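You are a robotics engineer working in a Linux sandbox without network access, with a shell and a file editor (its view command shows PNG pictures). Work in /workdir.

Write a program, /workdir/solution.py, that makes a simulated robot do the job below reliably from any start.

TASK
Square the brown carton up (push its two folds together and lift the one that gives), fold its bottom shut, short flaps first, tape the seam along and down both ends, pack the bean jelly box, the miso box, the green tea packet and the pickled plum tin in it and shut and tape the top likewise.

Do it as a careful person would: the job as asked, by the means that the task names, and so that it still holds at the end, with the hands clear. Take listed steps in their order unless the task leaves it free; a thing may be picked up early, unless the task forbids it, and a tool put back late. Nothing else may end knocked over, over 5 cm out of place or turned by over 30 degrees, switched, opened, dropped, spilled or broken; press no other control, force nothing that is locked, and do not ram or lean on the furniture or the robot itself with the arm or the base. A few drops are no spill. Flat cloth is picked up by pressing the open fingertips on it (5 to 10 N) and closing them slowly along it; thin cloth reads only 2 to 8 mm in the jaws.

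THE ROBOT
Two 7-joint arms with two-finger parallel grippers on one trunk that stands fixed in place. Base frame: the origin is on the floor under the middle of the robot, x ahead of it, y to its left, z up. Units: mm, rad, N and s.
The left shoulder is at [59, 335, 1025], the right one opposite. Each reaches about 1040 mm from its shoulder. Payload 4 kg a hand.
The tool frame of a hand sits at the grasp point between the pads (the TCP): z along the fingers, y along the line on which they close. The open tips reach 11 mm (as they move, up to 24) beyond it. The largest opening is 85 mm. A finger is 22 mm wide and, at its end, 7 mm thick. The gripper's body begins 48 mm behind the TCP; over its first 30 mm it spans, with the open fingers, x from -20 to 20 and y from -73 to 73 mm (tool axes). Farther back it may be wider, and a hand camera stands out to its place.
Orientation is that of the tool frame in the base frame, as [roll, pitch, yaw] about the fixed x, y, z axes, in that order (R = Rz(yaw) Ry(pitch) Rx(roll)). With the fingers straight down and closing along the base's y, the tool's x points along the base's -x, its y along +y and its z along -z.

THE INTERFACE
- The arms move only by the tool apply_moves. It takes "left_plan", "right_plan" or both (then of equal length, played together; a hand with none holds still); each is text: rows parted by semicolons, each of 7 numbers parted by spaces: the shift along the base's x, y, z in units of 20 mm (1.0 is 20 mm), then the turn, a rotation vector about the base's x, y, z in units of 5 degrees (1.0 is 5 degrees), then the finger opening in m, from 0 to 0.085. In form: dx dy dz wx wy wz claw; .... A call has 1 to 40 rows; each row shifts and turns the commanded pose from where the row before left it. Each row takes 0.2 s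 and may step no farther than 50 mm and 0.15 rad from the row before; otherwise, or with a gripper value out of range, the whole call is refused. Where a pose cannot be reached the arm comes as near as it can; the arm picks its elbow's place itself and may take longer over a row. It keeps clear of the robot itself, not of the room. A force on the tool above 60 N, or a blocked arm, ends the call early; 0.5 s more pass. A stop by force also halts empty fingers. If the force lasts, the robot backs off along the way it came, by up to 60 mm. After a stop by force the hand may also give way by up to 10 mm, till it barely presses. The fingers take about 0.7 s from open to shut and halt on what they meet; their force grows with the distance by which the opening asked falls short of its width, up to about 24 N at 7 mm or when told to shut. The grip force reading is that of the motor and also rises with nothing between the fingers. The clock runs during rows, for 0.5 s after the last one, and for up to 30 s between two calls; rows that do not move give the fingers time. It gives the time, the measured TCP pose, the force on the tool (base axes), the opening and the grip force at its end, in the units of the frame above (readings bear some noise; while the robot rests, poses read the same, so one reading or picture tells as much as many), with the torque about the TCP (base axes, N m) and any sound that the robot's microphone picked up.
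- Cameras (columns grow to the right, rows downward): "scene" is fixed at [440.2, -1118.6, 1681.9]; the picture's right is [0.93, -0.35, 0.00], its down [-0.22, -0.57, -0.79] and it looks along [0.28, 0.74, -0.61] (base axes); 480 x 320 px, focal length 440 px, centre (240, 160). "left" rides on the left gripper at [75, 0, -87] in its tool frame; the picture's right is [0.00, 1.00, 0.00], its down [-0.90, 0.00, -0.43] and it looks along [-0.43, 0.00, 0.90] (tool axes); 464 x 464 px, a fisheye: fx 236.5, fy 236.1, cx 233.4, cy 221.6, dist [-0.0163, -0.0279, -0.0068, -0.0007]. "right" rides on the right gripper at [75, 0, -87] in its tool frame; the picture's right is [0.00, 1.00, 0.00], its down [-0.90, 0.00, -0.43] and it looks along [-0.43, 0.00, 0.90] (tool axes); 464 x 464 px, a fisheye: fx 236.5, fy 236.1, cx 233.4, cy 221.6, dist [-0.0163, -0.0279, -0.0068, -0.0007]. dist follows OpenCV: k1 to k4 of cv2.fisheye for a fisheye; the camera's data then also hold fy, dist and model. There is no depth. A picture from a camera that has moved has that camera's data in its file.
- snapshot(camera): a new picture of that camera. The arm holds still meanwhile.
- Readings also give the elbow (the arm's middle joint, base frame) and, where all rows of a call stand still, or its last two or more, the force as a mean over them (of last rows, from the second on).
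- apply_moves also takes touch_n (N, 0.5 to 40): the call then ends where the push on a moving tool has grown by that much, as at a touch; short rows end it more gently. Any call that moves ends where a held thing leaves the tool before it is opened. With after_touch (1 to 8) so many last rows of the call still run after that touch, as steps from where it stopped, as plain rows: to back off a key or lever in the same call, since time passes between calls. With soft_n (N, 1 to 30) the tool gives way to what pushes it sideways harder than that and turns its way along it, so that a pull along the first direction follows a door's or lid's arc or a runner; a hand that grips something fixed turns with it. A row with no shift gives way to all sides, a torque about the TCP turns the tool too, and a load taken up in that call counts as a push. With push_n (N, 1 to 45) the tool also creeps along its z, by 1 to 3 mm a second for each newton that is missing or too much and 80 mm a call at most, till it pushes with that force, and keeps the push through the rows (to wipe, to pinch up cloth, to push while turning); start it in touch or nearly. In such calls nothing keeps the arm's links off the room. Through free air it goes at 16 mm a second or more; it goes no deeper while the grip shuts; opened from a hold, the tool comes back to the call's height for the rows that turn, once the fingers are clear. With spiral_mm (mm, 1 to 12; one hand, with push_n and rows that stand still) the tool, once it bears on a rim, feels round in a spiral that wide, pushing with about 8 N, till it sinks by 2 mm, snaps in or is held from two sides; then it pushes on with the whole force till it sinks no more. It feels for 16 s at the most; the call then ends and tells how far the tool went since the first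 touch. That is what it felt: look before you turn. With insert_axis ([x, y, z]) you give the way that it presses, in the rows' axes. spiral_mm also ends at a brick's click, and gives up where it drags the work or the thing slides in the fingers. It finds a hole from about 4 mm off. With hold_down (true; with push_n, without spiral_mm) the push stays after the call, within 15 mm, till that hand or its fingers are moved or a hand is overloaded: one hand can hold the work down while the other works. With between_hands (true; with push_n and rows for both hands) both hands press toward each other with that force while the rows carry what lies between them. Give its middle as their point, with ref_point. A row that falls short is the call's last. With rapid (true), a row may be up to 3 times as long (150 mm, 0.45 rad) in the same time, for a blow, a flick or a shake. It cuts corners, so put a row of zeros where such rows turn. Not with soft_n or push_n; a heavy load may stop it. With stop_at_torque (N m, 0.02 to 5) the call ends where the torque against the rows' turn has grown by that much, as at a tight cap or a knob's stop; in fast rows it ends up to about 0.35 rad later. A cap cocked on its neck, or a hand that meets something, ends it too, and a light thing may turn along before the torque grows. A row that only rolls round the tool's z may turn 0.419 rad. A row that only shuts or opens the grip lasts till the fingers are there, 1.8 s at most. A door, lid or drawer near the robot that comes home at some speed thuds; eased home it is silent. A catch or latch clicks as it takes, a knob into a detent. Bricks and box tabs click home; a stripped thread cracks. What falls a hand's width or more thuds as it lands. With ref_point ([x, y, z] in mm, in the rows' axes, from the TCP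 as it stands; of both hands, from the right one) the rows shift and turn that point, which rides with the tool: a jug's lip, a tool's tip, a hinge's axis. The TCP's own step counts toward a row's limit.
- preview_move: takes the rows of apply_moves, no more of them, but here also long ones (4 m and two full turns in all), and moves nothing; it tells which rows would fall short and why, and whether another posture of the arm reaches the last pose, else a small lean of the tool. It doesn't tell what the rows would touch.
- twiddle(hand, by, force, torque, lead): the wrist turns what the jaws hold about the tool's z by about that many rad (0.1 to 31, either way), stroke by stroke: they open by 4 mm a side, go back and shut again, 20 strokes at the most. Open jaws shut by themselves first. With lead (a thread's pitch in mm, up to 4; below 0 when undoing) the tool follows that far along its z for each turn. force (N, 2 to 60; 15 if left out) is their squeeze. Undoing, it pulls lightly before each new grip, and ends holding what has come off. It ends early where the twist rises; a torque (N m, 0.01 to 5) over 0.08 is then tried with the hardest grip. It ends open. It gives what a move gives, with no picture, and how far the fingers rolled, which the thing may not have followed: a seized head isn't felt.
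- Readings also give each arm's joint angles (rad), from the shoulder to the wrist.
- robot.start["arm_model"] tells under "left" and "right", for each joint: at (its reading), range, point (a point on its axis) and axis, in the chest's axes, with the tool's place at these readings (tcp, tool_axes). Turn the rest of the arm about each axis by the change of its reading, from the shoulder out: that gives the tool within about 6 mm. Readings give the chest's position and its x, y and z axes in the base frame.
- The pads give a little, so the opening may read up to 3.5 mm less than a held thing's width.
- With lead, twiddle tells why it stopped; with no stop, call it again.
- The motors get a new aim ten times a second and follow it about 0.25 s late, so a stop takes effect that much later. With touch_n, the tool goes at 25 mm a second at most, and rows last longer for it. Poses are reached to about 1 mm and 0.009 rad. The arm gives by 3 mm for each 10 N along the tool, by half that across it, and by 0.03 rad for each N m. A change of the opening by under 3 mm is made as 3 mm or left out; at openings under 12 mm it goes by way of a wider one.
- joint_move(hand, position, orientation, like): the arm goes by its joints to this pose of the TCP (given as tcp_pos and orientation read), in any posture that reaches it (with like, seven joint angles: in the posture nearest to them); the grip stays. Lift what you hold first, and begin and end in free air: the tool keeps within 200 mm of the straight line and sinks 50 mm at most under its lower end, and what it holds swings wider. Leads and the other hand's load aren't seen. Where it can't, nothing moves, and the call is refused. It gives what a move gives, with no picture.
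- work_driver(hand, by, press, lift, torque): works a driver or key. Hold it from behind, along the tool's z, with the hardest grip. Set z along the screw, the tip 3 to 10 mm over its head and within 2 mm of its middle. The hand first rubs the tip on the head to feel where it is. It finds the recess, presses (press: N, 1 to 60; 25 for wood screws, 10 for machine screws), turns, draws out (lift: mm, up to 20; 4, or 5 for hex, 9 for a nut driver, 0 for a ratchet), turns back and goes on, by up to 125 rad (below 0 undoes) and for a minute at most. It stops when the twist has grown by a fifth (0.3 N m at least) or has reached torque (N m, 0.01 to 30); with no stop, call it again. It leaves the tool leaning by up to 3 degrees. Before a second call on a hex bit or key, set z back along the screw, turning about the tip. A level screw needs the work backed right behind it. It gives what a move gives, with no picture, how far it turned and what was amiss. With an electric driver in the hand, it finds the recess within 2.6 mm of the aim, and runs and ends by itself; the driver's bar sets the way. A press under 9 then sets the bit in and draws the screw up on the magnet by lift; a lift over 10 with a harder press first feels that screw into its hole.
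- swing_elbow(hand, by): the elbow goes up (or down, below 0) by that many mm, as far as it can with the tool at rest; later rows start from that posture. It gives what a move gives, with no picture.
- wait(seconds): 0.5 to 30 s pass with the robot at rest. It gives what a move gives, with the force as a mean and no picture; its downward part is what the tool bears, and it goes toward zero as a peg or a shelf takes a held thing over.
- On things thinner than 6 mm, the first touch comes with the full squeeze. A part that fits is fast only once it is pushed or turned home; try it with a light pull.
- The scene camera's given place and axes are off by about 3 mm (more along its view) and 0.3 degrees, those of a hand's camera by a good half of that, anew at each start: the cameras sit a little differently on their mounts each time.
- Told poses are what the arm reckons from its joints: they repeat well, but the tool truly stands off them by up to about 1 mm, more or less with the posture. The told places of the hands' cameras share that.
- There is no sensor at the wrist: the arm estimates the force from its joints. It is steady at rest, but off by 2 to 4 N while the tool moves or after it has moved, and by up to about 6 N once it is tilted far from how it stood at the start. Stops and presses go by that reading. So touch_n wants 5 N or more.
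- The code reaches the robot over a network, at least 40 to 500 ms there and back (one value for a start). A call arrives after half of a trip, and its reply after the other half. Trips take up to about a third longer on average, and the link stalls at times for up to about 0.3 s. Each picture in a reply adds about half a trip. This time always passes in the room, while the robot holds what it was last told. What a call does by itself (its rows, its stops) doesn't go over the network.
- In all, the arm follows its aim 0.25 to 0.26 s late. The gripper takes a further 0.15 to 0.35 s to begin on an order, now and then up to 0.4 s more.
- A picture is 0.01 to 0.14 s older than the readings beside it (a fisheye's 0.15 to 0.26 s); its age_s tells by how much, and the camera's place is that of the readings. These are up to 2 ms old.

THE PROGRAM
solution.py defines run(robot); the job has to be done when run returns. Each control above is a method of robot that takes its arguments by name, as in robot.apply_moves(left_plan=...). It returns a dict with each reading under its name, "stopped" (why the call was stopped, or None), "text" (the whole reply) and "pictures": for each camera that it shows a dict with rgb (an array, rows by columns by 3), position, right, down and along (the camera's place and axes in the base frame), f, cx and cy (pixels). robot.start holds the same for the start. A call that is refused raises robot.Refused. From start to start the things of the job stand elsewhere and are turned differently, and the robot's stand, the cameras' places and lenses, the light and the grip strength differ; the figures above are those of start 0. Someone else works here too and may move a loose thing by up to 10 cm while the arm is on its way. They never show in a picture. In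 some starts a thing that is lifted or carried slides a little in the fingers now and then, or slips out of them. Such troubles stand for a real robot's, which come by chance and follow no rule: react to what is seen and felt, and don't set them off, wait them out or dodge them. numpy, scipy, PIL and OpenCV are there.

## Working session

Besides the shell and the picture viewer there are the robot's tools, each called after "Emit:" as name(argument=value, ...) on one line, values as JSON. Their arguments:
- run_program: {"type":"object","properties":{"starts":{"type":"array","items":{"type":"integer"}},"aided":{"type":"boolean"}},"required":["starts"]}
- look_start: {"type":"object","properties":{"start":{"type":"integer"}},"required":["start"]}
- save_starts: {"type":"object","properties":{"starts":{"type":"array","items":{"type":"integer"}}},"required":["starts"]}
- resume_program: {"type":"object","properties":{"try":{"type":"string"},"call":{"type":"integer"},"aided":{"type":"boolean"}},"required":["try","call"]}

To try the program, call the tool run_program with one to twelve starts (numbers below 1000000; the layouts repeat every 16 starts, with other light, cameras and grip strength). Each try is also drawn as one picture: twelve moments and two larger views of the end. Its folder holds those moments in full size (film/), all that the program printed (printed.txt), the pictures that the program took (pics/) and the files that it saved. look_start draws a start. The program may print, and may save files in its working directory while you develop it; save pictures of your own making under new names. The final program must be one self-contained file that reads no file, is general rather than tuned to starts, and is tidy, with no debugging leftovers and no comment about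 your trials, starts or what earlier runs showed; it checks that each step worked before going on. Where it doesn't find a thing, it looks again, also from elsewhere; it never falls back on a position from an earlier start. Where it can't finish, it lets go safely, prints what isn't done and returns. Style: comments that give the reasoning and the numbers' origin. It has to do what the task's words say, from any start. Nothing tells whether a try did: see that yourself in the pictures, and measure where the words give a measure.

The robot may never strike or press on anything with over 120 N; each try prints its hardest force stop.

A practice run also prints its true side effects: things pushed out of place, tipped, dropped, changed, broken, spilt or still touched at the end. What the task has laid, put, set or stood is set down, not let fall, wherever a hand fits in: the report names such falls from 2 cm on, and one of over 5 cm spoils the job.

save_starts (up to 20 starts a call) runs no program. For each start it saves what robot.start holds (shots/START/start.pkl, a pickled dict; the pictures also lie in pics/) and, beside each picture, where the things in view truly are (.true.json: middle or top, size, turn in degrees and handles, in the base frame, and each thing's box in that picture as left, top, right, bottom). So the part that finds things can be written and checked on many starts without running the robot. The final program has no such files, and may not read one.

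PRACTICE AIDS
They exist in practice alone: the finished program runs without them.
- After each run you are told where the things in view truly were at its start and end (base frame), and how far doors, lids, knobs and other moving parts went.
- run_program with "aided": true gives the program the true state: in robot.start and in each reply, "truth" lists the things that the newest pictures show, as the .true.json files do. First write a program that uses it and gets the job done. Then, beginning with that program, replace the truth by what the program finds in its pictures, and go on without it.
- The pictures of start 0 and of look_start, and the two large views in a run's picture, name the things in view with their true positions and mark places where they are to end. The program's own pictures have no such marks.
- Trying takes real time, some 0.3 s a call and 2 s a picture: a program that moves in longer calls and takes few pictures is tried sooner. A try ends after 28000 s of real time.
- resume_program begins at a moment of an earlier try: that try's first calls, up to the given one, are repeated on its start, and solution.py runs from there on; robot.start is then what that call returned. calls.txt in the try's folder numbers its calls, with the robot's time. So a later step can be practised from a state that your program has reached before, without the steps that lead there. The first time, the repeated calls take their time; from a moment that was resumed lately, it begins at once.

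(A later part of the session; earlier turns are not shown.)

```bash
cd /workdir && cat src/30_things.py src/40_planner.py
```

```text
# ---------------------------------------------------------------------------------------
# The things of the job. Their sizes are the makers' and were checked in pictures.
# ---------------------------------------------------------------------------------------

TABLE = 740.0
LONG, WIDE, HIGH, FLAP, CARD = 220.0, 150.0, 101.0, 76.0, 3.2   # the carton, inside; its flaps; its card
SUNK = 4.0      # the short flaps' creases lie this much lower, so that the long flaps shut over them
SLOT = 3.0      # what is cut away at each side of a flap


class Carton:
    """Its axes run along the long walls, across them, and toward the end whose flaps are flaps[1].

    Walls 0 to 3 face -across, +along, +across and -along. skew is the angle between a long
    and a short wall (2 when flat, 90 when square); a flap is at 0 when open and 90 when shut.
    """

    def __init__(self, centre, axes, skew, flaps=None):
        self.centre, self.axes, self.skew = centre, axes, skew
        self.flaps = np.zeros((2, 4)) if flaps is None else flaps

    def but(self, **changes):
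        other = copy.copy(self)
        other.__dict__.update(changes)
        return other

    def folded(self, walls, angle):
        """With the upper flaps of these walls at that angle."""
        flaps = self.flaps.copy()
        flaps[1, walls] = angle
        return self.but(flaps=flaps)

    def wall(self, i):
        """The middle of a wall's inner face, its outward direction, and half its length and height."""
        along, across, _ = self.axes.T
        sign = 1 if i in (1, 2) else -1
        if i % 2:
            out = along * sind(self.skew) + across * cosd(self.skew)
            return self.centre + sign * along * LONG / 2, sign * out, WIDE / 2, HIGH / 2 - SUNK
        short = across * sind(self.skew) - along * cosd(self.skew)
        return self.centre + sign * short * WIDE / 2, sign * across, LONG / 2, HIGH / 2

    def flap(self, i, end=1):
        """The middle of a flap's crease, the direction to its tip, and the way its outer face looks."""
        middle, out, _, height = self.wall(i)
        up, angle = self.axes[:, 2] * (2 * end - 1), self.flaps[end, i]
        return middle + up * height, up * cosd(angle) - out * sind(angle), out * cosd(angle) + up * sind(angle)

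    def on_flap(self, i, radius, shift):
        """A point on an upper flap's outer face, radius from its crease, and the way into that face."""
        crease, tip, out = self.flap(i)
        return crease + col(radius) * tip + CARD * out + shift, -out

    def solids(self):
        """For each wall: the wall, its flaps[0] and its flaps[1]."""
        plates = []
        for i in range(4):
            middle, out, length, height = self.wall(i)
            plates.append(solid(middle + out * CARD / 2, frame(out, self.axes[:, 2]), (length, height, CARD / 2)))
            for end in (0, 1):
                crease, tip, out = self.flap(i, end)
                plates.append(solid(crease + tip * FLAP / 2 + out * CARD / 2, frame(out, tip),
                                    (length - SLOT, FLAP / 2, CARD / 2)))
        return np.vstack(plates)

    def resting(self):
        return self.but(centre=self.centre + Z * (TABLE - corners(self.solids())[..., 2].min()))

    def turned(self, spin, centre):
        return self.but(centre=centre, axes=spin @ self.axes)

    def facing(self, yaw):
        """The same standing carton, named so that flaps[1] are the upper ones and along is nearest to yaw."""
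        along, across, up = self.axes.T
        flaps, skew = self.flaps, self.skew
        if up[2] < 0:
            across, up, flaps, skew = -across, -up, flaps[::-1, [2, 1, 0, 3]], 180 - skew
        if along @ heading(yaw) < 0:
            along, across, flaps = -along, -across, flaps[:, [2, 3, 0, 1]]
        return Carton(self.centre, np.column_stack([along, across, up]), skew, flaps)


class Thing:
    """A rigid thing: blocks in its own frame, and where that frame is."""

    def __init__(self, blocks, centre, axes):
        self.blocks, self.centre, self.axes = blocks, centre, axes

    def solids(self, grow=0.0):
        return np.vstack([solid(self.centre + self.axes @ b[:3], self.axes @ b[3:12].reshape(3, 3), b[12:] + grow)
                          for b in self.blocks])

    def turned(self, spin, centre):
        return Thing(self.blocks, centre, spin @ self.axes)


def block(size, centre=(0, 0, 0), yaw=0):
    return solid(np.array(centre, float), turn(Z, yaw), np.array(size, float) / 2)


def drum(diameter, height, centre=(0, 0, 0)):
    """An upright cylinder, as an octagon."""
    return np.vstack([block((diameter, diameter * 0.414, height), centre, yaw) for yaw in (0, 45, 90, 135)])


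TRAY, TRAY_FLOOR = (200, 240, 14), 4.0
GOODS = {"miso box": (70, 52, 40), "green tea packet": (75, 48, 36),
         "bean jelly box": (110, 38, 28), "pickled plum tin": (52, 52, 43)}


def goods(name, centre, yaw):
    size = GOODS[name]
    return Thing(drum(size[0], size[2]) if "tin" in name else block(size), centre, turn(Z, yaw))


# The tape gun's frame: x from the handle to the head, z up as it lies on its side, 29 mm above the table.
GUN_HEIGHT, HANDLE_Y = 29.0, -18.0
ROLL, ROLL_RADIUS = np.array([38.0, 9.0, 0.0]), 54.0
ROLLER, ROLLER_RADIUS = np.array([142.0, -50.5, 0.0]), 12.0
GUN_BLOCKS = np.vstack([block((130, 22, 34), (-88, HANDLE_Y, 0)), drum(2 * ROLL_RADIUS, 58, ROLL),
                        block((76, 44, 58), (118, -40, 0), -10)])
GUN_BALLS = np.array(
    [(x, HANDLE_Y, 0, 17, 15) for x in (-138, -108, -78)]
    + [(*(ROLL + heading(a) * (ROLL_RADIUS - 14))[:2], z, 14, 6) for a in range(0, 360, 40) for z in (-15, 15)]
    + [(*ROLLER[:2], z, 0, 4) for z in (-22, 0, 22)]
    + [(x, y, z, r, 2) for x, y, r in ((128, -27, 0), (105, -30, 8)) for z in (-22, 22)], float)


class Room:
    """The table by its front left corner, where it meets the side wall, and the way into its depth."""

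    def __init__(self, corner, yaw):
        self.corner, self.yaw = level(corner, TABLE), yaw
        self.deep, self.leftward = heading(yaw), heading(yaw + 90)
        at = lambda depth, left, z: self.corner + self.deep * depth + self.leftward * left + Z * z
        self.table = block((1000, 2000, 200), at(500, -1000, -100), yaw)
        self.rest = np.vstack([
            block((5000, 400, 3000), at(0, 190, 0), yaw),           # the wall, taken 10 mm nearer
            block((560, 2000, 640), at(720, -1000, 0), yaw),        # the instruction card and all behind it
            block((170, 380, 80), at(385, -230, 0), yaw),           # the cloth behind the tray
            block((320, 910, 200), (0, 0, TABLE - 100)),            # the robot's stand and its arms' feet
            block((100, 110, 700), (59, 332, TABLE)), block((100, 110, 700), (59, -332, TABLE))])

    def depth(self, points):
        return (points - self.corner) @ self.deep


# ---------------------------------------------------------------------------------------
# Planning. A score of 1 means that every ball has the room it wants, 0 that one touches.
# ---------------------------------------------------------------------------------------

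GOOD, PASSABLE = 0.7, 0.3


class Plan:
    """Many candidate ways for one or both hands through the same stages, of which one is chosen.

    fill(plan, *arguments) draws the free choices and adds the stages. Given a parent, the
    choices are drawn near to those of its chosen candidates.
    """

    def __init__(self, fill, arguments, count, parent=None, spread=0.0):
        self.count, self.parent, self.spread = count, parent, spread
        self.random, self.draws = np.random.default_rng(int(spread * 100)), []
        self.stages, self.solids, self.ways, self.cost = [], [], {}, {}
        self.other = {}     # from which pose on a resting arm will be where (as balls), if not where it is
        self.busy = ()      # hands that are at work already, and so must go on from their present posture
        self.score, self.merit, self.best, self.joints, self.why = -1.0, -9.0, {}, {}, ""
        fill(self, *arguments)

    def some(self, low, high):
        draw = self.random.uniform(0, 1, self.count)
        if self.parent:
            near = np.resize(self.parent.draws[len(self.draws)][list(self.parent.best.values())], self.count)
            draw = np.clip(near + self.random.normal(0, self.spread, self.count) * (np.arange(self.count) > 1), 0, 0.999)
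        self.draws.append(draw)
        return low + (high - low) * draw

    def any(self, *choices):
        return np.array(choices)[self.some(0, len(choices)).astype(int)]

    def add(self, stage, solids, **poses):
        """Appends a pose for each hand (one left out stays), with poses between for the checks."""
        full = lambda a, *shape: np.broadcast_to(a, (self.count, *shape))
        poses = {h: Pose(full(p.place, 3), full(p.tool, 3, 3), p.gap, full(p.press, 3)) for h, p in poses.items()}
        poses = {**{h: way[-1] for h, way in self.ways.items()}, **poses}
        lines = {h: between((way[-1].place, way[-1].tool), (poses[h].place, poses[h].tool), 32, 0.3)
                 for h, way in self.ways.items()}
        parts = max([n for n, _ in lines.values()], default=1)
        for k in range(1, parts + 1):
            for hand, pose in poses.items():
                self.ways.setdefault(hand, []).append(Pose(*lines[hand][1](k / parts), pose.gap) if k < parts else pose)
            self.stages.append(stage if k == parts else None)
            self.solids.append(solids)

    def poses(self, *stages):
        """The chosen poses of these stages, for each hand."""
        return {h: [Pose(p.place[self.best[h]] + p.press[self.best[h]], p.tool[self.best[h]], p.gap)
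                    for p, stage in zip(way, self.stages) if stage in stages] for h, way in self.ways.items()}

    def placed(self, arm, hand, k, which):
        """The hand's balls at the kth pose of some candidates: centres, radius and room."""
        pose, balls = self.ways[hand][k], arm.hand(self.ways[hand][k].gap)
        return pose.place[which, None] + balls[:, :3] @ flip(pose.tool[which]), balls[:, 3], balls[:, 4]

    def shortlist(self, arm, hand, now, still):
        """One hand's best (merit, score, candidate, postures); still is the resting arm's balls, if any."""
        def room(k, centres, radius, wanted):
            free = distance(centres, self.solids[k])
            balls = [still] + [balls for first, balls in self.other.items() if first <= k]
            if balls[-1] is not None:
                free = np.minimum(free, distance_to_balls(centres, balls[-1]) - 8)
            return ((free - radius) / wanted).min(1)

        way, cost = self.ways[hand], self.cost.get(hand, 0) + np.zeros(self.count)
        score = np.minimum(1, np.min([arm.stretch(p.place + p.press, p.tool) for p in way], 0))
        self.why = "out of the %s arm's reach" % hand
        for k in range(len(way)):
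            alive = np.flatnonzero(score > 0.05)
            if not len(alive):
                return []
            self.why = "no room for the %s hand" % hand
            score[alive] = np.minimum(score[alive], room(k, *self.placed(arm, hand, k, alive)))
        top = np.argsort(cost - score)[:min(40, (score > 0.05).sum())]

        # Postures for the first pose: from the present one, and from seeds all over the joints' ranges.
        top = top[score[top] > 0.05]
        if not len(top):
            return []
        seeds = 1 if hand in self.busy else max(20, 120 // len(top))
        which = np.repeat(top, seeds)
        q = self.random.uniform(arm.low, arm.high, (len(which), 7))
        q[:, 0], q[:, 1], q[:, 3] = q[:, 0] * 0.6, np.abs(q[:, 1]) * 0.7, np.abs(q[:, 3])
        for k in range(min(seeds, 5)):
            q[k::seeds] = now + self.random.normal(0, 0.15 * k, (len(top), 7))
        if self.parent and seeds > 1:
            q[5::seeds] = self.parent.joints[hand][0]
        q = wrap(arm.track(q, way[0].place[which], way[0].tool[which], 22, 1e-3)[0], 2 * np.pi)
        score, path = score[which], np.zeros((len(which), 0, 7))
        self.why = "no posture for the %s arm" % hand
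        for k, pose in enumerate(way):
            q, error, points = arm.track(q, pose.place[which], pose.tool[which], 3)
            links = arm.links(points)
            own = norm(links[:, :3, None] - self.placed(arm, hand, k, which)[0][:, None, ::3]).min((1, 2))
            score = np.min([score, 2 - error / 2, arm.ease(q), (own - 75) / 40,
                            room(k, links, LINKS[:, 3], LINKS[:, 4])], 0)
            alive = score > 0.05
            if not alive.any():
                return []
            q, which, score, path = q[alive], which[alive], score[alive], np.hstack([path, q[:, None]])[alive]
        # An elbow that is high and on its own side leaves the most freedom for the steps to come.
        elbow = (points[alive, 3] - arm.shoulder) @ vec(0, 0.4 * SIDE[hand], 1)
        merit = score - cost[which] - 0.05 * np.abs(path[:, 0] - now).max(1) + elbow / 2000
        chosen = []
        for i in np.argsort(-merit):
            if len(chosen) < 60 and sum(c[2] == which[i] for c in chosen) < 3:
                chosen.append((merit[i], score[i], which[i], path[i]))
        return chosen

    def choose(self, bot):
        hands = list(self.ways)
        still = bot.balls(OTHER[hands[0]]) if len(hands) == 1 else None
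        lists = []
        for hand in hands:
            lists.append(self.shortlist(bot.arms[hand], hand, bot.joints(hand), still))
            if not lists[-1]:
                return self
        bodies = {}

        def body(hand, entry):
            if id(entry) not in bodies:
                bodies[id(entry)] = [bot.arms[hand].body(q[None], pose.gap) for q, pose in zip(entry[3], self.ways[hand])]
            return bodies[id(entry)]

        def apart(a, b):
            # The robot itself refuses to bring its two arms nearer than about 8 mm.
            return min(((cdist(p[0], q[0]) - s[:, :1] - t[:, 0] - 8) / np.maximum(s[:, 1:], t[:, 1])).min()
                       for (p, s), (q, t) in zip(body(hands[0], a), body(hands[1], b)))

        # Sets in the order of their own merit, till none can beat the best in spite of the room between the arms.
        for entries in sorted(itertools.product(*lists), key=lambda es: -np.mean([e[0] for e in es]))[:900]:
            merit, score = np.mean([e[0] for e in entries]), min(e[1] for e in entries)
            if merit <= self.merit:
                break
            score = min(score, apart(*entries)) if len(hands) == 2 else score
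            merit += score - np.mean([e[1] for e in entries])
            if merit > self.merit:
                self.merit, self.score, self.why = merit, score, "too little room"
                self.best = {h: e[2] for h, e in zip(hands, entries)}
                self.joints = {h: e[3] for h, e in zip(hands, entries)}
        return self


def best_plan(bot, what, options, enough=GOOD):
    """The plan of the first of these options, each (fill, arguments...), that is good; or else the best."""
    best = None
    for fill, *arguments in options:
        plan = Plan(fill, arguments, 300).choose(bot)
        if not plan.best:
            plan = Plan(fill, arguments, 2500).choose(bot)
        for spread in (0.2, 0.12, 0.06):
            if plan.best and -0.8 < plan.score < enough + spread:
                plan = max(plan, Plan(fill, arguments, 120, plan, spread).choose(bot), key=lambda p: p.merit)
        if best is None or plan.score > best.score:
            best = plan
        if plan.score >= enough:
            break
    if best is None or best.score < PASSABLE:
        raise Trouble("no way to %s (%s)" % (what, best.why if best else "no place for it"))
    return best


def find_route(arm, start, goal, gap, solids, other, seed):
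    """Postures from start to goal between which the joints can turn evenly, clear of everything."""
    def clearance(q):
        centres, sizes = arm.body(q, gap)
        free = np.minimum(distance(centres, solids), distance_to_balls(centres, other)) - sizes[:, 0]
        own = norm(centres[:, :3, None] - centres[:, None, len(LINKS)::3]).min((1, 2)) - 75
        return np.minimum(free.min(1), own)

    ends = clearance(np.array([start, goal]))

    def advance(a, b):
        """The last free posture on the way from a to b."""
        q = np.linspace(a, b, int(np.abs(b - a).max() / 0.05) + 2)
        # 30 mm all round, but near either end no more than there is at that end.
        wanted = np.min([np.full(len(q), 30.0)] + [room - 4 + 25 * norm(q - end) for room, end in zip(ends, (start, goal))], 0)
        blocked = np.flatnonzero(clearance(q) < wanted)
        return q[max(blocked[0] - 2, 0)] if len(blocked) else b

    # Two trees of free ways grow from both ends till they meet; a branch is a list of postures.
    random, trees = np.random.default_rng(seed), ([[start]], [[goal]])
    low, high = np.maximum(arm.low + 0.15, (-9, 0, -9, 0.3, -9, -9, -9)), arm.high - 0.15
    for k in range(1200):
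        target, branches = np.clip((start, goal)[k % 2] + random.normal(0, min(k / 40, 1), 7) * random.uniform(), low, high), {}
        for side in (k % 2, 1 - k % 2):
            nearest = min(trees[side], key=lambda branch: norm(branch[-1] - target))
            reached, wanted = advance(nearest[-1], target), target
            branches[side], target = nearest + [reached], reached
            trees[side].append(branches[side])
        if reached is wanted:
            route, short = branches[0] + branches[1][::-1], [start]
            while len(route) > 1:
                skip = next((i for i in range(len(route) - 1, 1, -1) if advance(route[0], route[i]) is route[i]), 1)
                route = route[skip:]
                short.append(route[0])
            return short
    return None
```

```bash
cd /workdir && cat src/50_motion.py src/60_vision.py
```

```text
# ---------------------------------------------------------------------------------------
# Moving
# ---------------------------------------------------------------------------------------

class Bot:
    """The robot, with its last readings and the poses that its hands were last told."""

    def __init__(self, robot):
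        self.robot, self.last, self.heard = robot, robot.start, ""
        self.carrying = set()
        self.arms = {h: Arm(robot.start, h) for h in HANDS}
        self.told = {h: Pose(self.place(h), self.tool(h), min(85.0, self.gap(h))) for h in HANDS}

    def place(self, hand):
        return np.array(self.last[hand + "_tcp_pos"], float)

    def tool(self, hand):
        return Rotation.from_euler("xyz", self.last[hand + "_orientation"]).as_matrix()

    def gap(self, hand):
        return float(self.last[hand + "_finger_gap"])

    def force(self, hand):
        return np.array(self.last[hand + "_force"], float)

    def joints(self, hand):
        return np.array(self.last[hand + "_joint angles"], float)

    def balls(self, hand):
        return self.arms[hand].balls(self.joints(hand), self.gap(hand))

    def call(self, control, **arguments):
        self.last = {**self.last, **getattr(self.robot, control)(**arguments)}
        self.heard += " ".join(re.findall(r"heard:.*", self.last["text"]))

    def go(self, ways, step=20.0, angle=0.1, **options):
        """Takes the hands through lists of poses together, in rows of at most step mm and angle rad.

        Tells whether a touch that was asked for ended the move; any other stop is Trouble.
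        """
        rows, last = {h: [] for h in ways}, {h: self.told[h] for h in ways}
        for poses in zip(*ways.values()):
            poses = dict(zip(ways, poses))
            lines = {h: between((last[h].place, last[h].tool), (p.place, p.tool), step, angle) for h, p in poses.items()}
            parts = max(n for n, _ in lines.values())
            for hand, pose in poses.items():
                gaps = np.linspace(last[hand].gap, pose.gap, parts + 1)
                rows[hand] += [Pose(*lines[hand][1](k / parts), gaps[k]) for k in range(1, parts + 1)]
            last = poses
        for _ in range(30):
            self.call("apply_moves", **{h + "_plan": self.write(h, rows[h][:40]) for h in ways}, **options)
            text, done = self.last["text"], 40
            if self.last["stopped"] or re.search("out of reach|fell short", text):
                # After a stop the robot goes on from where the hands are.
                for hand in ways:
                    self.told[hand] = Pose(self.place(hand), self.tool(hand), self.told[hand].gap)
                if "as much as was asked" in text:
                    return True
                # Card that leaves two open tips is taken for a lost load and ends the call: go on.
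                row = re.search(r"stopped in row (\d+) \((\w+) hand\): the held thing left", text)
                if not row or row.group(2) in self.carrying:
                    raise Trouble("a move was stopped: %s" % (self.last["stopped"] or "out of reach"))
                done = min(int(row.group(1)), len(rows[hand]) - 1)
            rows = {h: rows[h][done:] for h in ways}
            if not any(rows.values()):
                return False
        raise Trouble("a move was stopped again and again")

    def write(self, hand, poses):
        """Poses as the text of rows, in the interface's units, within its limits of 50 mm and 0.15 rad."""
        rows = []
        for pose in poses:
            told = self.told[hand]
            shift, spin = pose.place - told.place, rotvec(pose.tool @ told.tool.T)
            shift, spin = shift * min(1, 49 / (norm(shift) + 1e-9)), spin * min(1, 0.148 / (norm(spin) + 1e-9))
            rows.append(" ".join("%.5f" % n for n in (*shift / 20, *np.degrees(spin) / 5, pose.gap / 1000)))
            self.told[hand] = Pose(told.place + shift, Rotation.from_rotvec(spin).as_matrix() @ told.tool, pose.gap)
        return ";".join(rows)

    def play(self, plan, *stages, shift=None, gap=None, **options):
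        """Plays stages of a plan; if given, with a correction to each hand's places or with another opening."""
        ways = {h: [(p if gap is None else p.opened(gap)) + (shift or {}).get(h, 0) for p in way]
                for h, way in plan.poses(*stages).items()}
        return self.go(ways, **options)

    def grip(self, **gaps):
        self.go({h: [self.told[h].opened(gap)] for h, gap in gaps.items()})

    def begin(self, plan, solids):
        """Brings the hands to a plan's first poses, in the postures that it needs."""
        first = {h: way[0] for h, way in plan.poses(plan.stages[0]).items() if h not in plan.busy}
        gaps = {h: p.gap for h, p in first.items() if abs(p.gap - self.told[h].gap) > 3}
        if gaps:
            self.grip(**gaps)
        for attempt in range(6):
            for hand in list(first)[::(1, -1)[attempt % 2]]:
                route = find_route(self.arms[hand], self.joints(hand), plan.joints[hand][0], self.gap(hand),
                                   solids, self.balls(OTHER[hand]), attempt)
                if route and self.travel(hand, route, first[hand], 0.9 / (1 + attempt / 2)):
                    del first[hand]
            if not first:
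                return
        raise Trouble("no free way for the arms")

    def travel(self, hand, route, end, stride):
        """Tells whether the arm kept to the route. joint_move finds no long ways, so it gets strides of some rad."""
        for start, goal in zip(route, route[1:]):
            for q in np.linspace(start, goal, int(np.abs(goal - start).max() / stride) + 2)[1:]:
                place, tool = (a[0] for a in self.arms[hand].forward(q[None])[:2])
                if np.allclose(q, route[-1]):
                    place, tool = end.place, end.tool
                try:
                    self.call("joint_move", hand=hand, position=place.tolist(), like=q.tolist(),
                              orientation=Rotation.from_matrix(tool).as_euler("xyz").tolist())
                except self.robot.Refused:
                    return False
                if self.last["stopped"]:
                    self.told[hand] = Pose(self.place(hand), self.tool(hand), self.told[hand].gap)
                    raise Trouble("an arm was stopped on its way: %s" % self.last["stopped"])
                self.told[hand] = Pose(place, tool, self.told[hand].gap)
                if np.abs(self.joints(hand) - q).max() > 0.35:
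                    return False
        return True


# ---------------------------------------------------------------------------------------
# Seeing
# ---------------------------------------------------------------------------------------

class View:
    """A picture, its camera, and which of its pixels don't show the robot."""

    def __init__(self, picture, robot_balls):
        self.rgb = np.asarray(picture["rgb"])[..., :3].astype(np.float32)
        self.place = np.array(picture["position"], float)
        self.axes = np.column_stack([picture[k] for k in ("right", "down", "along")]).astype(float)
        self.focal = np.array([picture["f"], picture.get("fy", picture["f"])])
        self.middle = np.array([picture["cx"], picture["cy"]])
        self.dist = np.array(picture["dist"]) if picture.get("model") == "fisheye" else None
        self.balls = robot_balls

    def project(self, points):
        """The pixels of points, and which of them lie in the picture."""
        local = (points - self.place) @ self.axes
        if self.dist is None:
            plane, ahead = local[..., :2] / np.maximum(local[..., 2:], 1), local[..., 2] > 1
        else:
            off = norm(local[..., :2]) + 1e-9
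            angle = np.arctan2(off, local[..., 2])
            bent = angle * (1 + np.polyval(np.append(self.dist[::-1], 0), angle ** 2))
            plane, ahead = local[..., :2] * col(bent / off), angle < 1.06    # beyond, the lens's rim is dark
        pixels = self.middle + self.focal * plane
        return pixels, ahead & (pixels > 1).all(-1) & (pixels < np.array(self.rgb.shape[1::-1]) - 2).all(-1)

    def sample(self, image, pixels):
        flat = pixels.reshape(-1, 2).astype(np.float32)
        padded = np.resize(flat, (len(flat) // 1000 + 1, 1000, 2))      # remap takes no very long rows
        values = cv2.remap(image, padded, None, cv2.INTER_LINEAR, borderMode=cv2.BORDER_REPLICATE)
        return values.reshape(-1, *image.shape[2:])[:len(flat)].reshape(*pixels.shape[:-1], *image.shape[2:])


def find_room(views):
    """The table's front edge and its end at the side wall.

    The wood is a warmer colour than floor and wall, so in a view from above the two lines are
    those, square to each other, across which the warmth rises the most.
    """
    step, best = 5, (0, None)
    grid = vec(*np.meshgrid(np.arange(-300, 1500, step), np.arange(-1200, 1200, step), indexing="ij"), TABLE)
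    rise, count = 0, 0
    for view in views:
        pixels, seen = view.project(grid)
        colour = cv2.GaussianBlur(view.sample(view.rgb, pixels), (0, 0), 1) + 8
        seen = cv2.erode(seen.astype(np.uint8), np.ones((7, 7)))
        warmth = np.clip(np.log(colour[..., 0] / colour[..., 2]), 0.2, 0.65)
        rise, count = rise + np.stack(np.gradient(warmth), -1) * col(seen), count + seen
    rise = (rise / col(np.maximum(count, 1))).astype(np.float32)
    depth, left = np.meshgrid(np.arange(300, 1250, step), np.arange(-800, 900, step), indexing="ij")
    for yaw in np.arange(-60, 60.1, 1.0):
        deep, leftward = heading(yaw)[:2], heading(yaw + 90)[:2]
        cells = (col(depth) * deep + col(left) * leftward - grid[0, 0, :2]) / step
        turned = cv2.remap(rise, cells[..., ::-1].astype(np.float32), None, cv2.INTER_LINEAR)
        front = np.clip(turned @ deep, -0.03, 0.03)[:80].sum(1)
        row = front.argmax()
        wall = np.clip(-turned @ leftward, -0.03, 0.03)[row:row + 150, 200:].sum(0)
        if front[row] + wall.max() > best[0]:
            best = front[row] + wall.max(), Room(heading(yaw) * depth[row, 0] + heading(yaw + 90) * left[0, 200 + wall.argmax()], yaw)
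    return best[1]
```

```bash
cd /workdir && cat src/70_plans.py
```

```text
# ---------------------------------------------------------------------------------------
# The ways of doing each step. around(carton) gives all the blocks with the carton like that.
# ---------------------------------------------------------------------------------------

CAMERA = np.array([75.0, 0.0, -87.0])


def plan_look(plan, bot, hand, target, solids, gap, near=(380, 480), azimuth=None, lean=(20, 55)):
    """A pose from which the hand's camera sees a point, by default from the hand's own side.

    The fingers hide the lower half of the picture, so they, not the lens, point at the target.
    """
    if azimuth is None:
        home = bearing(bot.arms[hand].shoulder - target)
        azimuth = sorted((home, home - SIDE[hand] * 70))
    tool, away = aim(plan.some(*azimuth), plan.some(*lean), plan.some(-180, 180)), plan.some(*near)
    plan.add("look", solids, **{hand: Pose(target - tool[..., 2] * col(away) - tool @ CAMERA, tool, gap)})


def plan_slide(plan, hand, carton, goal, around):
    """Two open tips push the flat carton's far edge till it lies at goal."""
    gap = 80
    along, _, far = carton.axes.T
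    tool = turn(along, plan.some(-5, 30)) @ frame(-Z, along * col(plan.any(-1, 1)))
    edge = level(carton.centre + far * (HIGH / 2 + FLAP), 0)
    pose = touch(edge, tool, gap, -far)
    pose = pose + Z * col(TABLE + 1.5 + touch(0 * Z, tool, gap, -Z).place[:, 2] - pose.place[:, 2])
    end = pose.carried(goal.axes @ carton.axes.T, carton.centre, goal.centre)
    plan.add("start", around(carton), **{hand: pose + far * 15 + Z * 110})
    plan.add("down", around(carton), **{hand: pose + far * 15})
    plan.add("push", around(carton), **{hand: pose})
    plan.add("push", around(goal), **{hand: end})
    plan.add("leave", around(goal), **{hand: end + far * 12})
    plan.add("leave", around(goal), **{hand: end + far * 12 + Z * 130})


def plan_squaring(plan, carton, slide, around):
    """The left hand backs the left fold, the right hand pushes the right fold and lifts it.

    Flat, the right fold's hinge lies 5.4 mm above the left one's, and this is the push's only
    lever: so the left tips bear as low as they can, and a right tip's edge just above that hinge.
    The creases spring back by 45 degrees, so the carton is taken past square to its limit of 135.
    Meanwhile it slides to the right by slide mm, as it then leans out over the left fold.
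    """
    gap = 36
    along, _, far = carton.axes.T
    rising = lambda skew: Z * sind(skew) - along * cosd(skew)
    floor = lambda skew: carton.wall(0)[0] - along * np.interp(skew, (25, 75), (0, slide))

    def state(skew):
        return carton.but(skew=skew, centre=floor(skew) + rising(skew) * WIDE / 2)

    tilt = {h: plan.some(-58, 58) for h in HANDS}
    spot = {h: far * col(plan.some(-32, 32)) for h in HANDS}
    left = turn(along, tilt["left"]) @ frame(-Z, along) @ turn(Z, plan.any(0, 90, 180, 270))
    finger, later = plan.any(-1, 1), plan.some(20, 45)
    right = turn(along, tilt["right"]) @ frame(-Z, -along * col(finger))
    plan.cost = {h: np.abs(tilt[h]) / 250 + norm(spot[h]) / 300 for h in HANDS}

    def stop(skew, press=0):
        tool = turn(far, -(7 + (later - 7) * np.interp(skew, (40, 60), (0, 1)))) @ left
        pose = touch(floor(skew) + along * LONG / 2 + spot["left"], tool, 0, -along)
        rise = TABLE + (0.3 if skew < 30 else 2) + touch(0 * Z, tool, 0, -Z).place[:, 2] - pose.place[:, 2]
        face = (CARD - rise * cosd(skew)) / sind(skew) if skew > 50 else 0
        return (pose + Z * col(rise) + along * col(face)).pressing(-along * press)

    def lift(skew, press=0):
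        # From 45 degrees on, the outer finger slips down the wall till the inner one bears on the top.
        tool = turn(far, np.interp(skew, (40, 45, 90, 135), (15, 45, 45, 22.5))) @ right
        point = floor(skew) - along * LONG / 2 + spot["right"]
        if skew <= 40:
            point, into = point + rising(skew) * WIDE + Z * 1.2, along
        else:
            into = along * sind(skew) + Z * cosd(skew)
            point = point + rising(skew) * (WIDE - np.interp(skew, (45, 90, 135), (10, 22.3, 18.2))) - into * CARD
        way = along if skew < 80 else -rising(skew)
        return touch(point, tool, gap, into, finger).pressing(way * press)

    flat = around(carton)
    plan.add("start", flat, left=stop(2) + along * 10 + Z * 110, right=lift(2) - along * 10 + Z * 110)
    plan.add("down", flat, left=stop(2) + along * 10 + Z * 8, right=lift(2) - along * 10 + Z * 8)
    plan.add("low", flat, left=stop(2) + along * 10, right=lift(2) - along * 10)
    plan.add("squeeze", flat, left=stop(2, 14), right=lift(2, 14))
    for stage, steps in (("crack", ((4, 14), (6, 14), (9, 14), (12, 14), (16, 13), (20, 12), (25, 10))),
                         ("raise", ((32, 8), (40, 6), (45, 3), (52, 2), (60, 2), (68, 2), (76, 2)))):
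        for skew, press in steps:
            plan.add(stage, around(state(skew)), left=stop(skew, press), right=lift(skew, press))
    for skew, press in ((84, 3), (91, 6), (97, 8)):
        plan.add("raise", around(state(skew)), left=stop(skew), right=lift(skew, press))
    # Pressed down by its corner, the carton stays put without the left hand.
    away = stop(97).back(60) + along * 25 + Z * 30
    plan.add("let go", around(state(97)), left=away)
    plan.add("let go", around(state(97)), left=away + Z * 130)
    for skew, press in ((105, 6), (115, 6), (125, 6), (135, 6)):
        plan.add("beyond", around(state(skew)), right=lift(skew, press))
    plan.add("beyond", around(state(135)), right=lift(135).pressing(-rising(135) * 6 + rising(225) * 8))
    for skew in (135, 125, 115, 105, 95, 88):
        plan.add("back", around(state(skew)), right=lift(skew, 4))
    plan.result = state(90)
    plan.add("leave", around(plan.result), right=lift(88).back(45))
    plan.add("leave", around(plan.result), right=lift(88).back(90) + Z * 50)


def plan_quarter_turn(plan, carton, axis, sense, driver, yaw, spot, around):
    """Both hands take the carton by two opposite walls and turn it by 90 degrees about axis.

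    axis points to the left hand's wall. The driver's two open tips turn the carton; the other
    hand is just a pivot with one corner of its shut tips, so it may come from wherever it can.
    The carton is also turned about the upright by yaw, and set down at spot.
    """
    gap = 60
    half = (LONG if abs(axis @ carton.axes[:, 0]) > 0.7 else WIDE) / 2 + CARD
    spin = lambda t: turn(Z, yaw * t) @ turn(axis, 90 * sense * t)
    plan.result = carton.turned(spin(1), spot).resting()
    states = [carton.turned(spin(t), carton.centre + (plan.result.centre - carton.centre) * t).resting()
              for t in np.linspace(0, 1, 10)]
    states = [state.but(centre=state.centre + Z * 28) for state in states]

    out, slant, begin = axis * SIDE[driver], plan.some(30, 62), plan.some(-85, -5)
    radial = apply(turn(axis, sense * begin), Z)
    tool = frame(-out * col(cosd(slant)) - radial * col(sind(slant)), np.cross(out, radial) * col(plan.any(-1, 1)))
    drive = touch(carton.centre + out * half, tool, gap, -out)
    off, follow = plan.some(-65, 65), plan.some(0, 1)
    pivot_tool = aim(bearing(-out) + off + yaw * (1 - follow) / 2, plan.some(30, 80), plan.some(-180, 180))
    plan.cost = {driver: np.abs(slant - 45) / 200, OTHER[driver]: np.abs(off) / 400}

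    def hands(state, t, press=0, clear=0, lift=0):
        now = turn(Z, yaw * t) @ out
        pivot = touch(state.centre - now * half, turn(Z, yaw * t * follow) @ pivot_tool, 0, now)
        return {driver: (drive.carried(spin(t), carton.centre, state.centre) + now * clear + Z * lift).pressing(-now * press),
                OTHER[driver]: (pivot - now * clear + Z * lift).pressing(now * press)}

    plan.add("start", around(carton), **hands(carton, 0, clear=70, lift=70))
    plan.add("near", around(carton), **hands(carton, 0, clear=22))
    plan.add("take", around(carton), **hands(carton, 0, press=7))
    for state, t in zip(states, np.linspace(0, 1, 10)):
        plan.add("turn", around(state), **hands(state, t, press=7))
    plan.add("set", around(plan.result), **{h: p.pressing(p.press - Z * 3) for h, p in hands(plan.result, 1, 7).items()})
    plan.add("set", around(plan.result), **hands(plan.result, 1, clear=12))
    plan.add("leave", around(plan.result), **hands(plan.result, 1, clear=70, lift=90))


def plan_drag(plan, hand, carton, goal, wall, around):
    """One hand pinches the upright flap of a wall and draws the standing carton to goal."""
    gap = 30
    crease, _, out = carton.flap(wall)
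    edge, lean = np.cross(Z, out), plan.some(-50, 50)
    shift = plan.some(-0.5, 0.5) * carton.wall(wall)[2]
    tool = turn(out, lean) @ frame(-Z, out * col(plan.any(-1, 1)))
    pose = Pose(crease + Z * (FLAP - 14) + out * CARD / 2 + edge * col(shift), tool, gap)
    plan.cost = {hand: np.abs(lean) / 250 + np.abs(shift) / 400}
    plan.add("start", around(carton), **{hand: pose.back(50) + Z * 45})
    plan.add("near", around(carton), **{hand: pose})
    yaw = wrap(bearing(goal.axes[:, 0]) - bearing(carton.axes[:, 0]))
    for t in np.linspace(0, 1, 7):
        state = carton.turned(turn(Z, yaw * t), carton.centre + (goal.centre - carton.centre) * t)
        now = pose.carried(turn(Z, yaw * t), carton.centre, state.centre)
        plan.add("drag", around(state), **{hand: now.pressing(Z * 3)})
    plan.add("set", around(goal), **{hand: now})
    plan.add("leave", around(goal), **{hand: now.back(50) + Z * 65})
    plan.result = goal


def plan_short_flaps(plan, carton, holder, wall, dip, around):
    """The holder folds one short flap, the helper the other; then the holder's open fingers span both.

    A fresh crease takes more force than the carton's friction gives, so each push is backed: first by
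    the helper, then by the holder's outer finger, hooked over the wall while its inner one holds the flap.
    Let go, a flap springs back by 74 degrees and would jam the long flaps. Shut, the two
    flaps' tips are 68 mm apart, so the open fingers (85 mm) rest on one each.
    The holder keeps to its own side of the seam, out of the first long flap's way.
    """
    helper, other_wall = OTHER[holder], (wall + 2) % 4
    across, out = carton.axes[:, 1], carton.axes[:, 0] * (2 - wall)
    mine, theirs = plan.some(18, 26) * SIDE[holder], plan.some(-20, 25) * SIDE[helper]
    sideways, pitch, finger = plan.some(-8, 24), plan.some(-22, 15), plan.any(-1, 1)
    upright = turn(np.cross(Z, across), sideways * SIDE[holder]) @ frame(-Z, out * col(finger))
    helper_tool = aim(bearing(-out) + plan.some(-60, 60), plan.some(25, 72), plan.some(-180, 180))
    radius, grasp = plan.some(45, 60), 52.0
    hook, slack = grasp + CARD + 3, 6.0     # the carton slides by the hook's 3 mm of play, and the arm gives as much
    plan.cost = {holder: np.maximum(-pitch, 0) / 200 + np.abs(sideways) / 300, helper: (60 - radius) / 150}

    def state(first, second, moved=0.0):
        return carton.but(skew=90, centre=carton.centre + out * moved).folded(wall, first).folded(other_wall, second)

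    def tilted(angle):
        return turn(np.cross(Z, out), angle) @ upright

    def fold(angle):
        # With shut fingers: an open one curls in when its back is pushed.
        point, into = state(angle, 0).on_flap(wall, grasp + np.interp(angle, (65, 92), (0, TIP_THICK)), across * col(mine))
        return touch(point, tilted(np.interp(angle, (30, 92), (1, 0)) * (pitch + 8) - 8), 0, into).pressing(-Z * angle / 30)

    def hold(side, gap, tilt, angle=92, press=3):
        """The inner finger (side -1) stays where it has folded, or the outer one (+1) at its end of the span."""
        middle = grasp + TIP_THICK / 2 if side < 0 else LONG / 2 - slack - (85 + TIP_THICK) / 2
        point = state(angle, 0).on_flap(wall, middle, across * col(mine))[0]
        return touch(point, tilted(tilt), gap, -Z, side * finger).pressing(-Z * press)

    def push(carton, radius, shift):
        point, into = carton.on_flap(other_wall, radius, across * col(shift))
        return touch(point, helper_tool, 0, into).pressing(-Z * carton.flaps[1, other_wall] / 30)

    # A soft carton stands up to 8 degrees askew and would wedge the flap: backed off the line of the push,
    # toward its sharp corner, it is pressed square.
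    brace = push(state(0, 0), 14, np.clip(mine - (2 - wall) * np.clip(7 * (carton.skew - 90), -45, 45), -62, 62))
    plan.add("start", around(carton), **{holder: fold(0) + out * 25 + Z * 50, helper: brace - out * 45 + Z * 75})
    plan.add("near", around(carton), **{holder: fold(0) + out * 12, helper: brace - out * 22})
    for angle in (0, 12, 25, 38, 51, 64, 77, 92):
        plan.add("first", around(state(max(angle, 10), 0)), **{holder: fold(angle), helper: brace})
    hooked, hooking = around(state(104, 0)), hold(-1, hook, 0, 104)
    # The finger that travels is tilted clear of the card, which it would else drag along.
    for gap in (20, 40, hook):
        plan.add("hook", hooked, **{holder: hold(-1, gap, -8)})
    plan.add("hook", hooked, **{holder: hooking})
    plan.add("shift", hooked, **{helper: brace - out * 10})
    plan.add("shift", hooked, **{helper: push(state(104, 0), radius, theirs) - out * 10})
    for angle in (0, 12, 25, 38, 51, 64, 77, 88, 99):
        now = state(104, angle, slack)
        plan.add("second", around(now), **{helper: push(now, radius, theirs), holder: (hooking + out * 3).pressing(-(out + Z) * 3)})
    both = around(state(92, 99, slack))
    for side, gap, tilt in ((-1, hook, -8), (-1, 40, -8), (-1, 20, -8), (-1, 0, -8), (1, 0, 3), (1, 28, 5), (1, 56, 5), (1, 85, 5)):
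        plan.add("span", both, **{holder: hold(side, gap, tilt)})
    plan.result = state(dip, dip, slack)
    plan.add("span", around(plan.result), **{holder: hold(1, 85, 0, 96, 3)})
    last = push(state(92, 92, slack), radius, theirs).pressing(0 * Z)
    plan.add("leave", around(plan.result), **{helper: last - out * 8 + Z * 6})
    plan.add("leave", around(plan.result), **{helper: last.back(40) - out * 40 + Z * 15})
    plan.add("leave", around(plan.result), **{helper: last.back(80) - out * 50 + Z * 60})
    # Bent farther than before, the flaps push back with 9 N, which steadies the carton while a long flap is folded.
    for angle in (0, 30, 50):
        plan.add("dip", around(plan.result.folded(1 + SIDE[helper], angle)), **{holder: hold(1, 85, 0, dip, 7)})


HOLD = 15.0     # aimed this far below the top, a hand presses with about 20 N; the four flaps push back with 14


def plan_long_flap(plan, hand, carton, around, later):
    """A hand folds the long flap on its side and presses it down.

    The left hand will then spread its fingers aslant over the seam to hold both flaps, near the
    end where the tape arrives last: so it keeps their line level and 35 degrees or more off the seam.
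    later is the other arm's balls by then, if they are known.
    """
    wall = 2 if hand == "left" else 0
    along, across, _ = carton.axes.T
    out = across * SIDE[hand]
    if hand == "left":
        off, finger = plan.some(35, 62), plan.any(-1, 1)
        tool, shift = aim(bearing(out) + off, plan.some(28, 66), 90 - 90 * finger), plan.some(-32, -10)
    else:
        off = plan.some(-62, 62)
        tool, shift = aim(bearing(out) + off, plan.some(25, 66), plan.some(-180, 180)), plan.some(-25, 60)
    plan.cost = {hand: np.abs(off) / 400}

    def push(angle):
        # Near the edge the push is lightest, and sliding down from there it presses the carton on the table.
        point, into = carton.folded(wall, angle).on_flap(wall, np.interp(angle, (0, 60, 90), (69, 55, 54)), along * col(shift))
        return touch(point, tool, 0, into)

    plan.add("start", around(carton), **{hand: push(0) + out * 45 + Z * 50})
    plan.add("near", around(carton), **{hand: push(0) + out * 15})
    for angle in (0, 15, 30, 45, 60, 75, 90):
        plan.result = carton.folded(wall, angle)
        plan.add("fold", around(plan.result), **{hand: push(angle).pressing(-Z * np.interp(angle, (45, 90), (0, 4)))})
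    plan.add("press", around(plan.result), **{hand: push(90).pressing(-Z * HOLD)})
    shut, plan.other[len(plan.stages)] = around(carton.folded([0, 2], 90)), later
    if hand == "left":
        # The finger that is farther from the seam stays where it is, the other one goes over.
        point = push(90).place + apply(tool, vec(0, -finger * TIP_THICK / 2, tip_reach(0)))
        spread = lambda gap: Pose(point - apply(tool, vec(0, -finger * (gap + TIP_THICK) / 2, tip_reach(gap))), tool, gap)
        for gap in (0, 15, 30, 45, 62):
            plan.add("spread", shut, left=spread(gap))
        plan.add("hold", shut, left=spread(62).pressing(-Z * HOLD))
    else:
        plan.add("wait", shut, right=push(90))
        plan.add("leave", shut, right=push(90) + Z * 20)
        plan.add("leave", shut, right=push(90).back(110) + Z * 70)


def gun_grip(slant):
    """The tool's place and axes in the gun's frame, the fingers slant degrees off the handle.

    The pads resist only 0.28 N m about their closing line, so they hold the handle near the roll.
    """
    return np.array([-48.0, HANDLE_Y, 0.0]), frame(vec(cosd(slant), 0, -sind(slant)), -Y)


def plan_gun(plan, gun, grip, solids, gap=50):
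    """Down to the gun as it lies and up with it; or, backward, putting it down."""
    pose = Pose(gun.centre + gun.axes @ grip[0], gun.axes @ grip[1], gap)
    plan.add("start", solids, right=pose.back(30) + Z * 150)
    plan.add("near", solids, right=pose.back(30) + Z * 15)
    plan.add("on", solids, right=pose)
    plan.add("up", solids, right=pose + Z * 25)
    plan.add("up", solids, right=pose + Z * 170)


TAB = 48.0      # how far the tape runs down each end


def plan_tape(plan, carton, grip, holding, solids):
    """The roller goes up the far end, along the seam and down the near end, where the blade cuts.

    The handle leans toward the way of travel. On the near end it must lean by 45 degrees or more
    to keep roll and blade off the card; set upright again, the blade swings through the tape.
    The left hand, holding, keeps both flaps down till 80 mm of tape do so; then it makes way
    and presses beside the seam, which keeps the carton from sliding.
    """
    plan.busy, plan.result = ("left",), grip
    far, end = carton.axes[:, 0], LONG / 2 + CARD
    top = carton.centre + Z * (HIGH / 2 + CARD)
    first, middle, last = plan.some(-25, 2), plan.some(0, 30), plan.some(49, 56)
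    plan.cost = {"right": np.abs(first + 12) / 200}

    point, into = carton.on_flap(2, plan.some(14, 24), far * col(plan.some(-45, 45)))
    brace = touch(point, turn(Z, plan.some(-40, 8)) @ holding.tool, 0, into)

    def add(stage, point, normal, lean, press=0.0, off=0.0, **left):
        nose = -Z * col(cosd(lean)) + far * col(sind(lean))
        side = far * col(cosd(lean)) + Z * col(sind(lean))
        axes = np.stack([nose, side, np.cross(nose, side)], -1)
        out = Z * cosd(normal) + far * sind(normal)
        place = top + point + out * (ROLLER_RADIUS + off) + axes @ (grip[0] - ROLLER)
        plan.add(stage, solids, right=Pose(place, axes @ grip[1], 0, -out * press), **left)

    add("start", far * end + Z * 40, 90, first, off=45, left=holding.pressing(-Z * HOLD))
    add("near", far * end - Z * TAB, 90, first, off=22)
    add("stick", far * end - Z * TAB, 90, first, 12)
    add("on", far * end - Z * 6, 90, first, 12)
    for normal in (68, 45, 22, 0):
        add("on", far * (end - 2) - Z, normal, first, 8 + normal / 25)
    for t in (0.25, 0.5, 0.75, 1):
        add("on", far * (end - 85 * t), 0, first + (middle - first) * t, 8)
    plan.add("make way", solids, left=holding + Z * 16)
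    plan.add("make way", solids, left=brace + Z * 16)
    plan.add("brace", solids, left=brace.pressing(-Z * HOLD))
    for t in np.linspace(0, 1, 7):
        add("along", far * (end - 85 - 110 * t), 0, middle + (last - middle) * t, 8)
    for normal in (0, -22, -45, -68):
        add("along" if normal == 0 else "off", -far * (end - 2) - Z, normal, last, 8 - normal / 25)
    add("off", -far * end - Z * 6, -90, last, 12)
    add("off", -far * end - Z * TAB, -90, last, 12)
    add("cut", -far * end - Z * TAB, -90, last, off=5)
    add("cut", -far * end - Z * (TAB + 38), -90, last, off=6)
    add("leave", -far * end - Z * (TAB + 30), -90, last - 6, off=30)
    add("leave", -far * end + Z * 20, -90, last - 22, off=55)
    plan.add("let go", solids, left=brace + Z * 25)
    plan.add("let go", solids, left=brace.back(70) + Z * 70)


# Two stacks, one in each half of the carton: the hand fits in only along the carton's middle line.
# Both stay under the short flaps (88 mm above the floor), and the lower one leaves room for a flap to dip.
PACKING = (("miso box", 1), ("green tea packet", -1), ("bean jelly box", 1), ("pickled plum tin", -1))


def plan_pack(plan, hand, name, thing, carton, foot, solids_at_tray, solids):
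    """A hand takes a thing by its long sides and stands it in the carton with the middle of its foot at foot."""
    size = np.array(GOODS[name], float)
    along, across, _ = carton.axes.T
    gap = size[1] + 18
    lean = plan.some(0, 32) * plan.any(0, 1, 1)
    # In the thing's frame: the hand leans along its length, the camera on the upper side.
    tool = aim(180, lean)
    tips = vec(plan.some(-10, 10) * ("tin" not in name), 0, size[2] / 2 - min(22, size[2] - 11))
    local = Pose(tips - tool[..., 2] * tip_reach(size[1]), tool, gap)
    yaw = bearing(thing.axes[:, 0]) + (plan.some(-180, 180) if "tin" in name else plan.any(0, 180))
    take = local.carried(turn(Z, yaw), 0 * Z, thing.centre)
    final = bearing(along) + plan.any(0, 180) + plan.some(-6, 6)
    centre = foot + Z * size[2] / 2
    put = local.carried(turn(Z, final), 0 * Z, centre)
    plan.cost = {hand: lean / 200 + np.abs(tips[:, 0]) / 100 + np.abs(wrap(final - bearing(along), 180)) / 60}

    over = carton.centre[2] + HIGH / 2 + FLAP + size[2] / 2 + 22
    start, end = level(thing.centre, over), level(centre, over)
    swing = wrap(final - yaw) + 360 * plan.any(0, 0, 0, -1, 1)
    swing = np.where(np.abs(swing) > 250, wrap(swing), swing)
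    tilt = turn(np.cross(Z, heading(plan.some(0, 360))), plan.some(0, 16))  # aloft it may tilt, for reach
    plan.add("start", solids_at_tray, **{hand: take + Z * 110})
    plan.add("near", solids_at_tray, **{hand: take})
    plan.add("lift", solids_at_tray, **{hand: take + Z * 45})
    for t in np.linspace(0, 1, 5):
        aloft = local.carried(tilt @ turn(Z, yaw + swing * t), 0 * Z, start + (end - start) * t)
        plan.add("carry", solids, **{hand: aloft.opened(size[1])})
    plan.add("in", solids, **{hand: put.opened(size[1]) + Z * (over - centre[2] - 55)})
    plan.add("in", solids, **{hand: put.opened(size[1]) + Z * 12})
    plan.add("down", solids, **{hand: put.opened(size[1] + 9)})
    plan.add("leave", solids, **{hand: put.opened(size[1] + 9) + Z * (over - centre[2] - 55)})
    plan.add("leave", solids, **{hand: aloft.opened(size[1] + 9)})
    plan.result = goods(name, centre, bearing(along))
```

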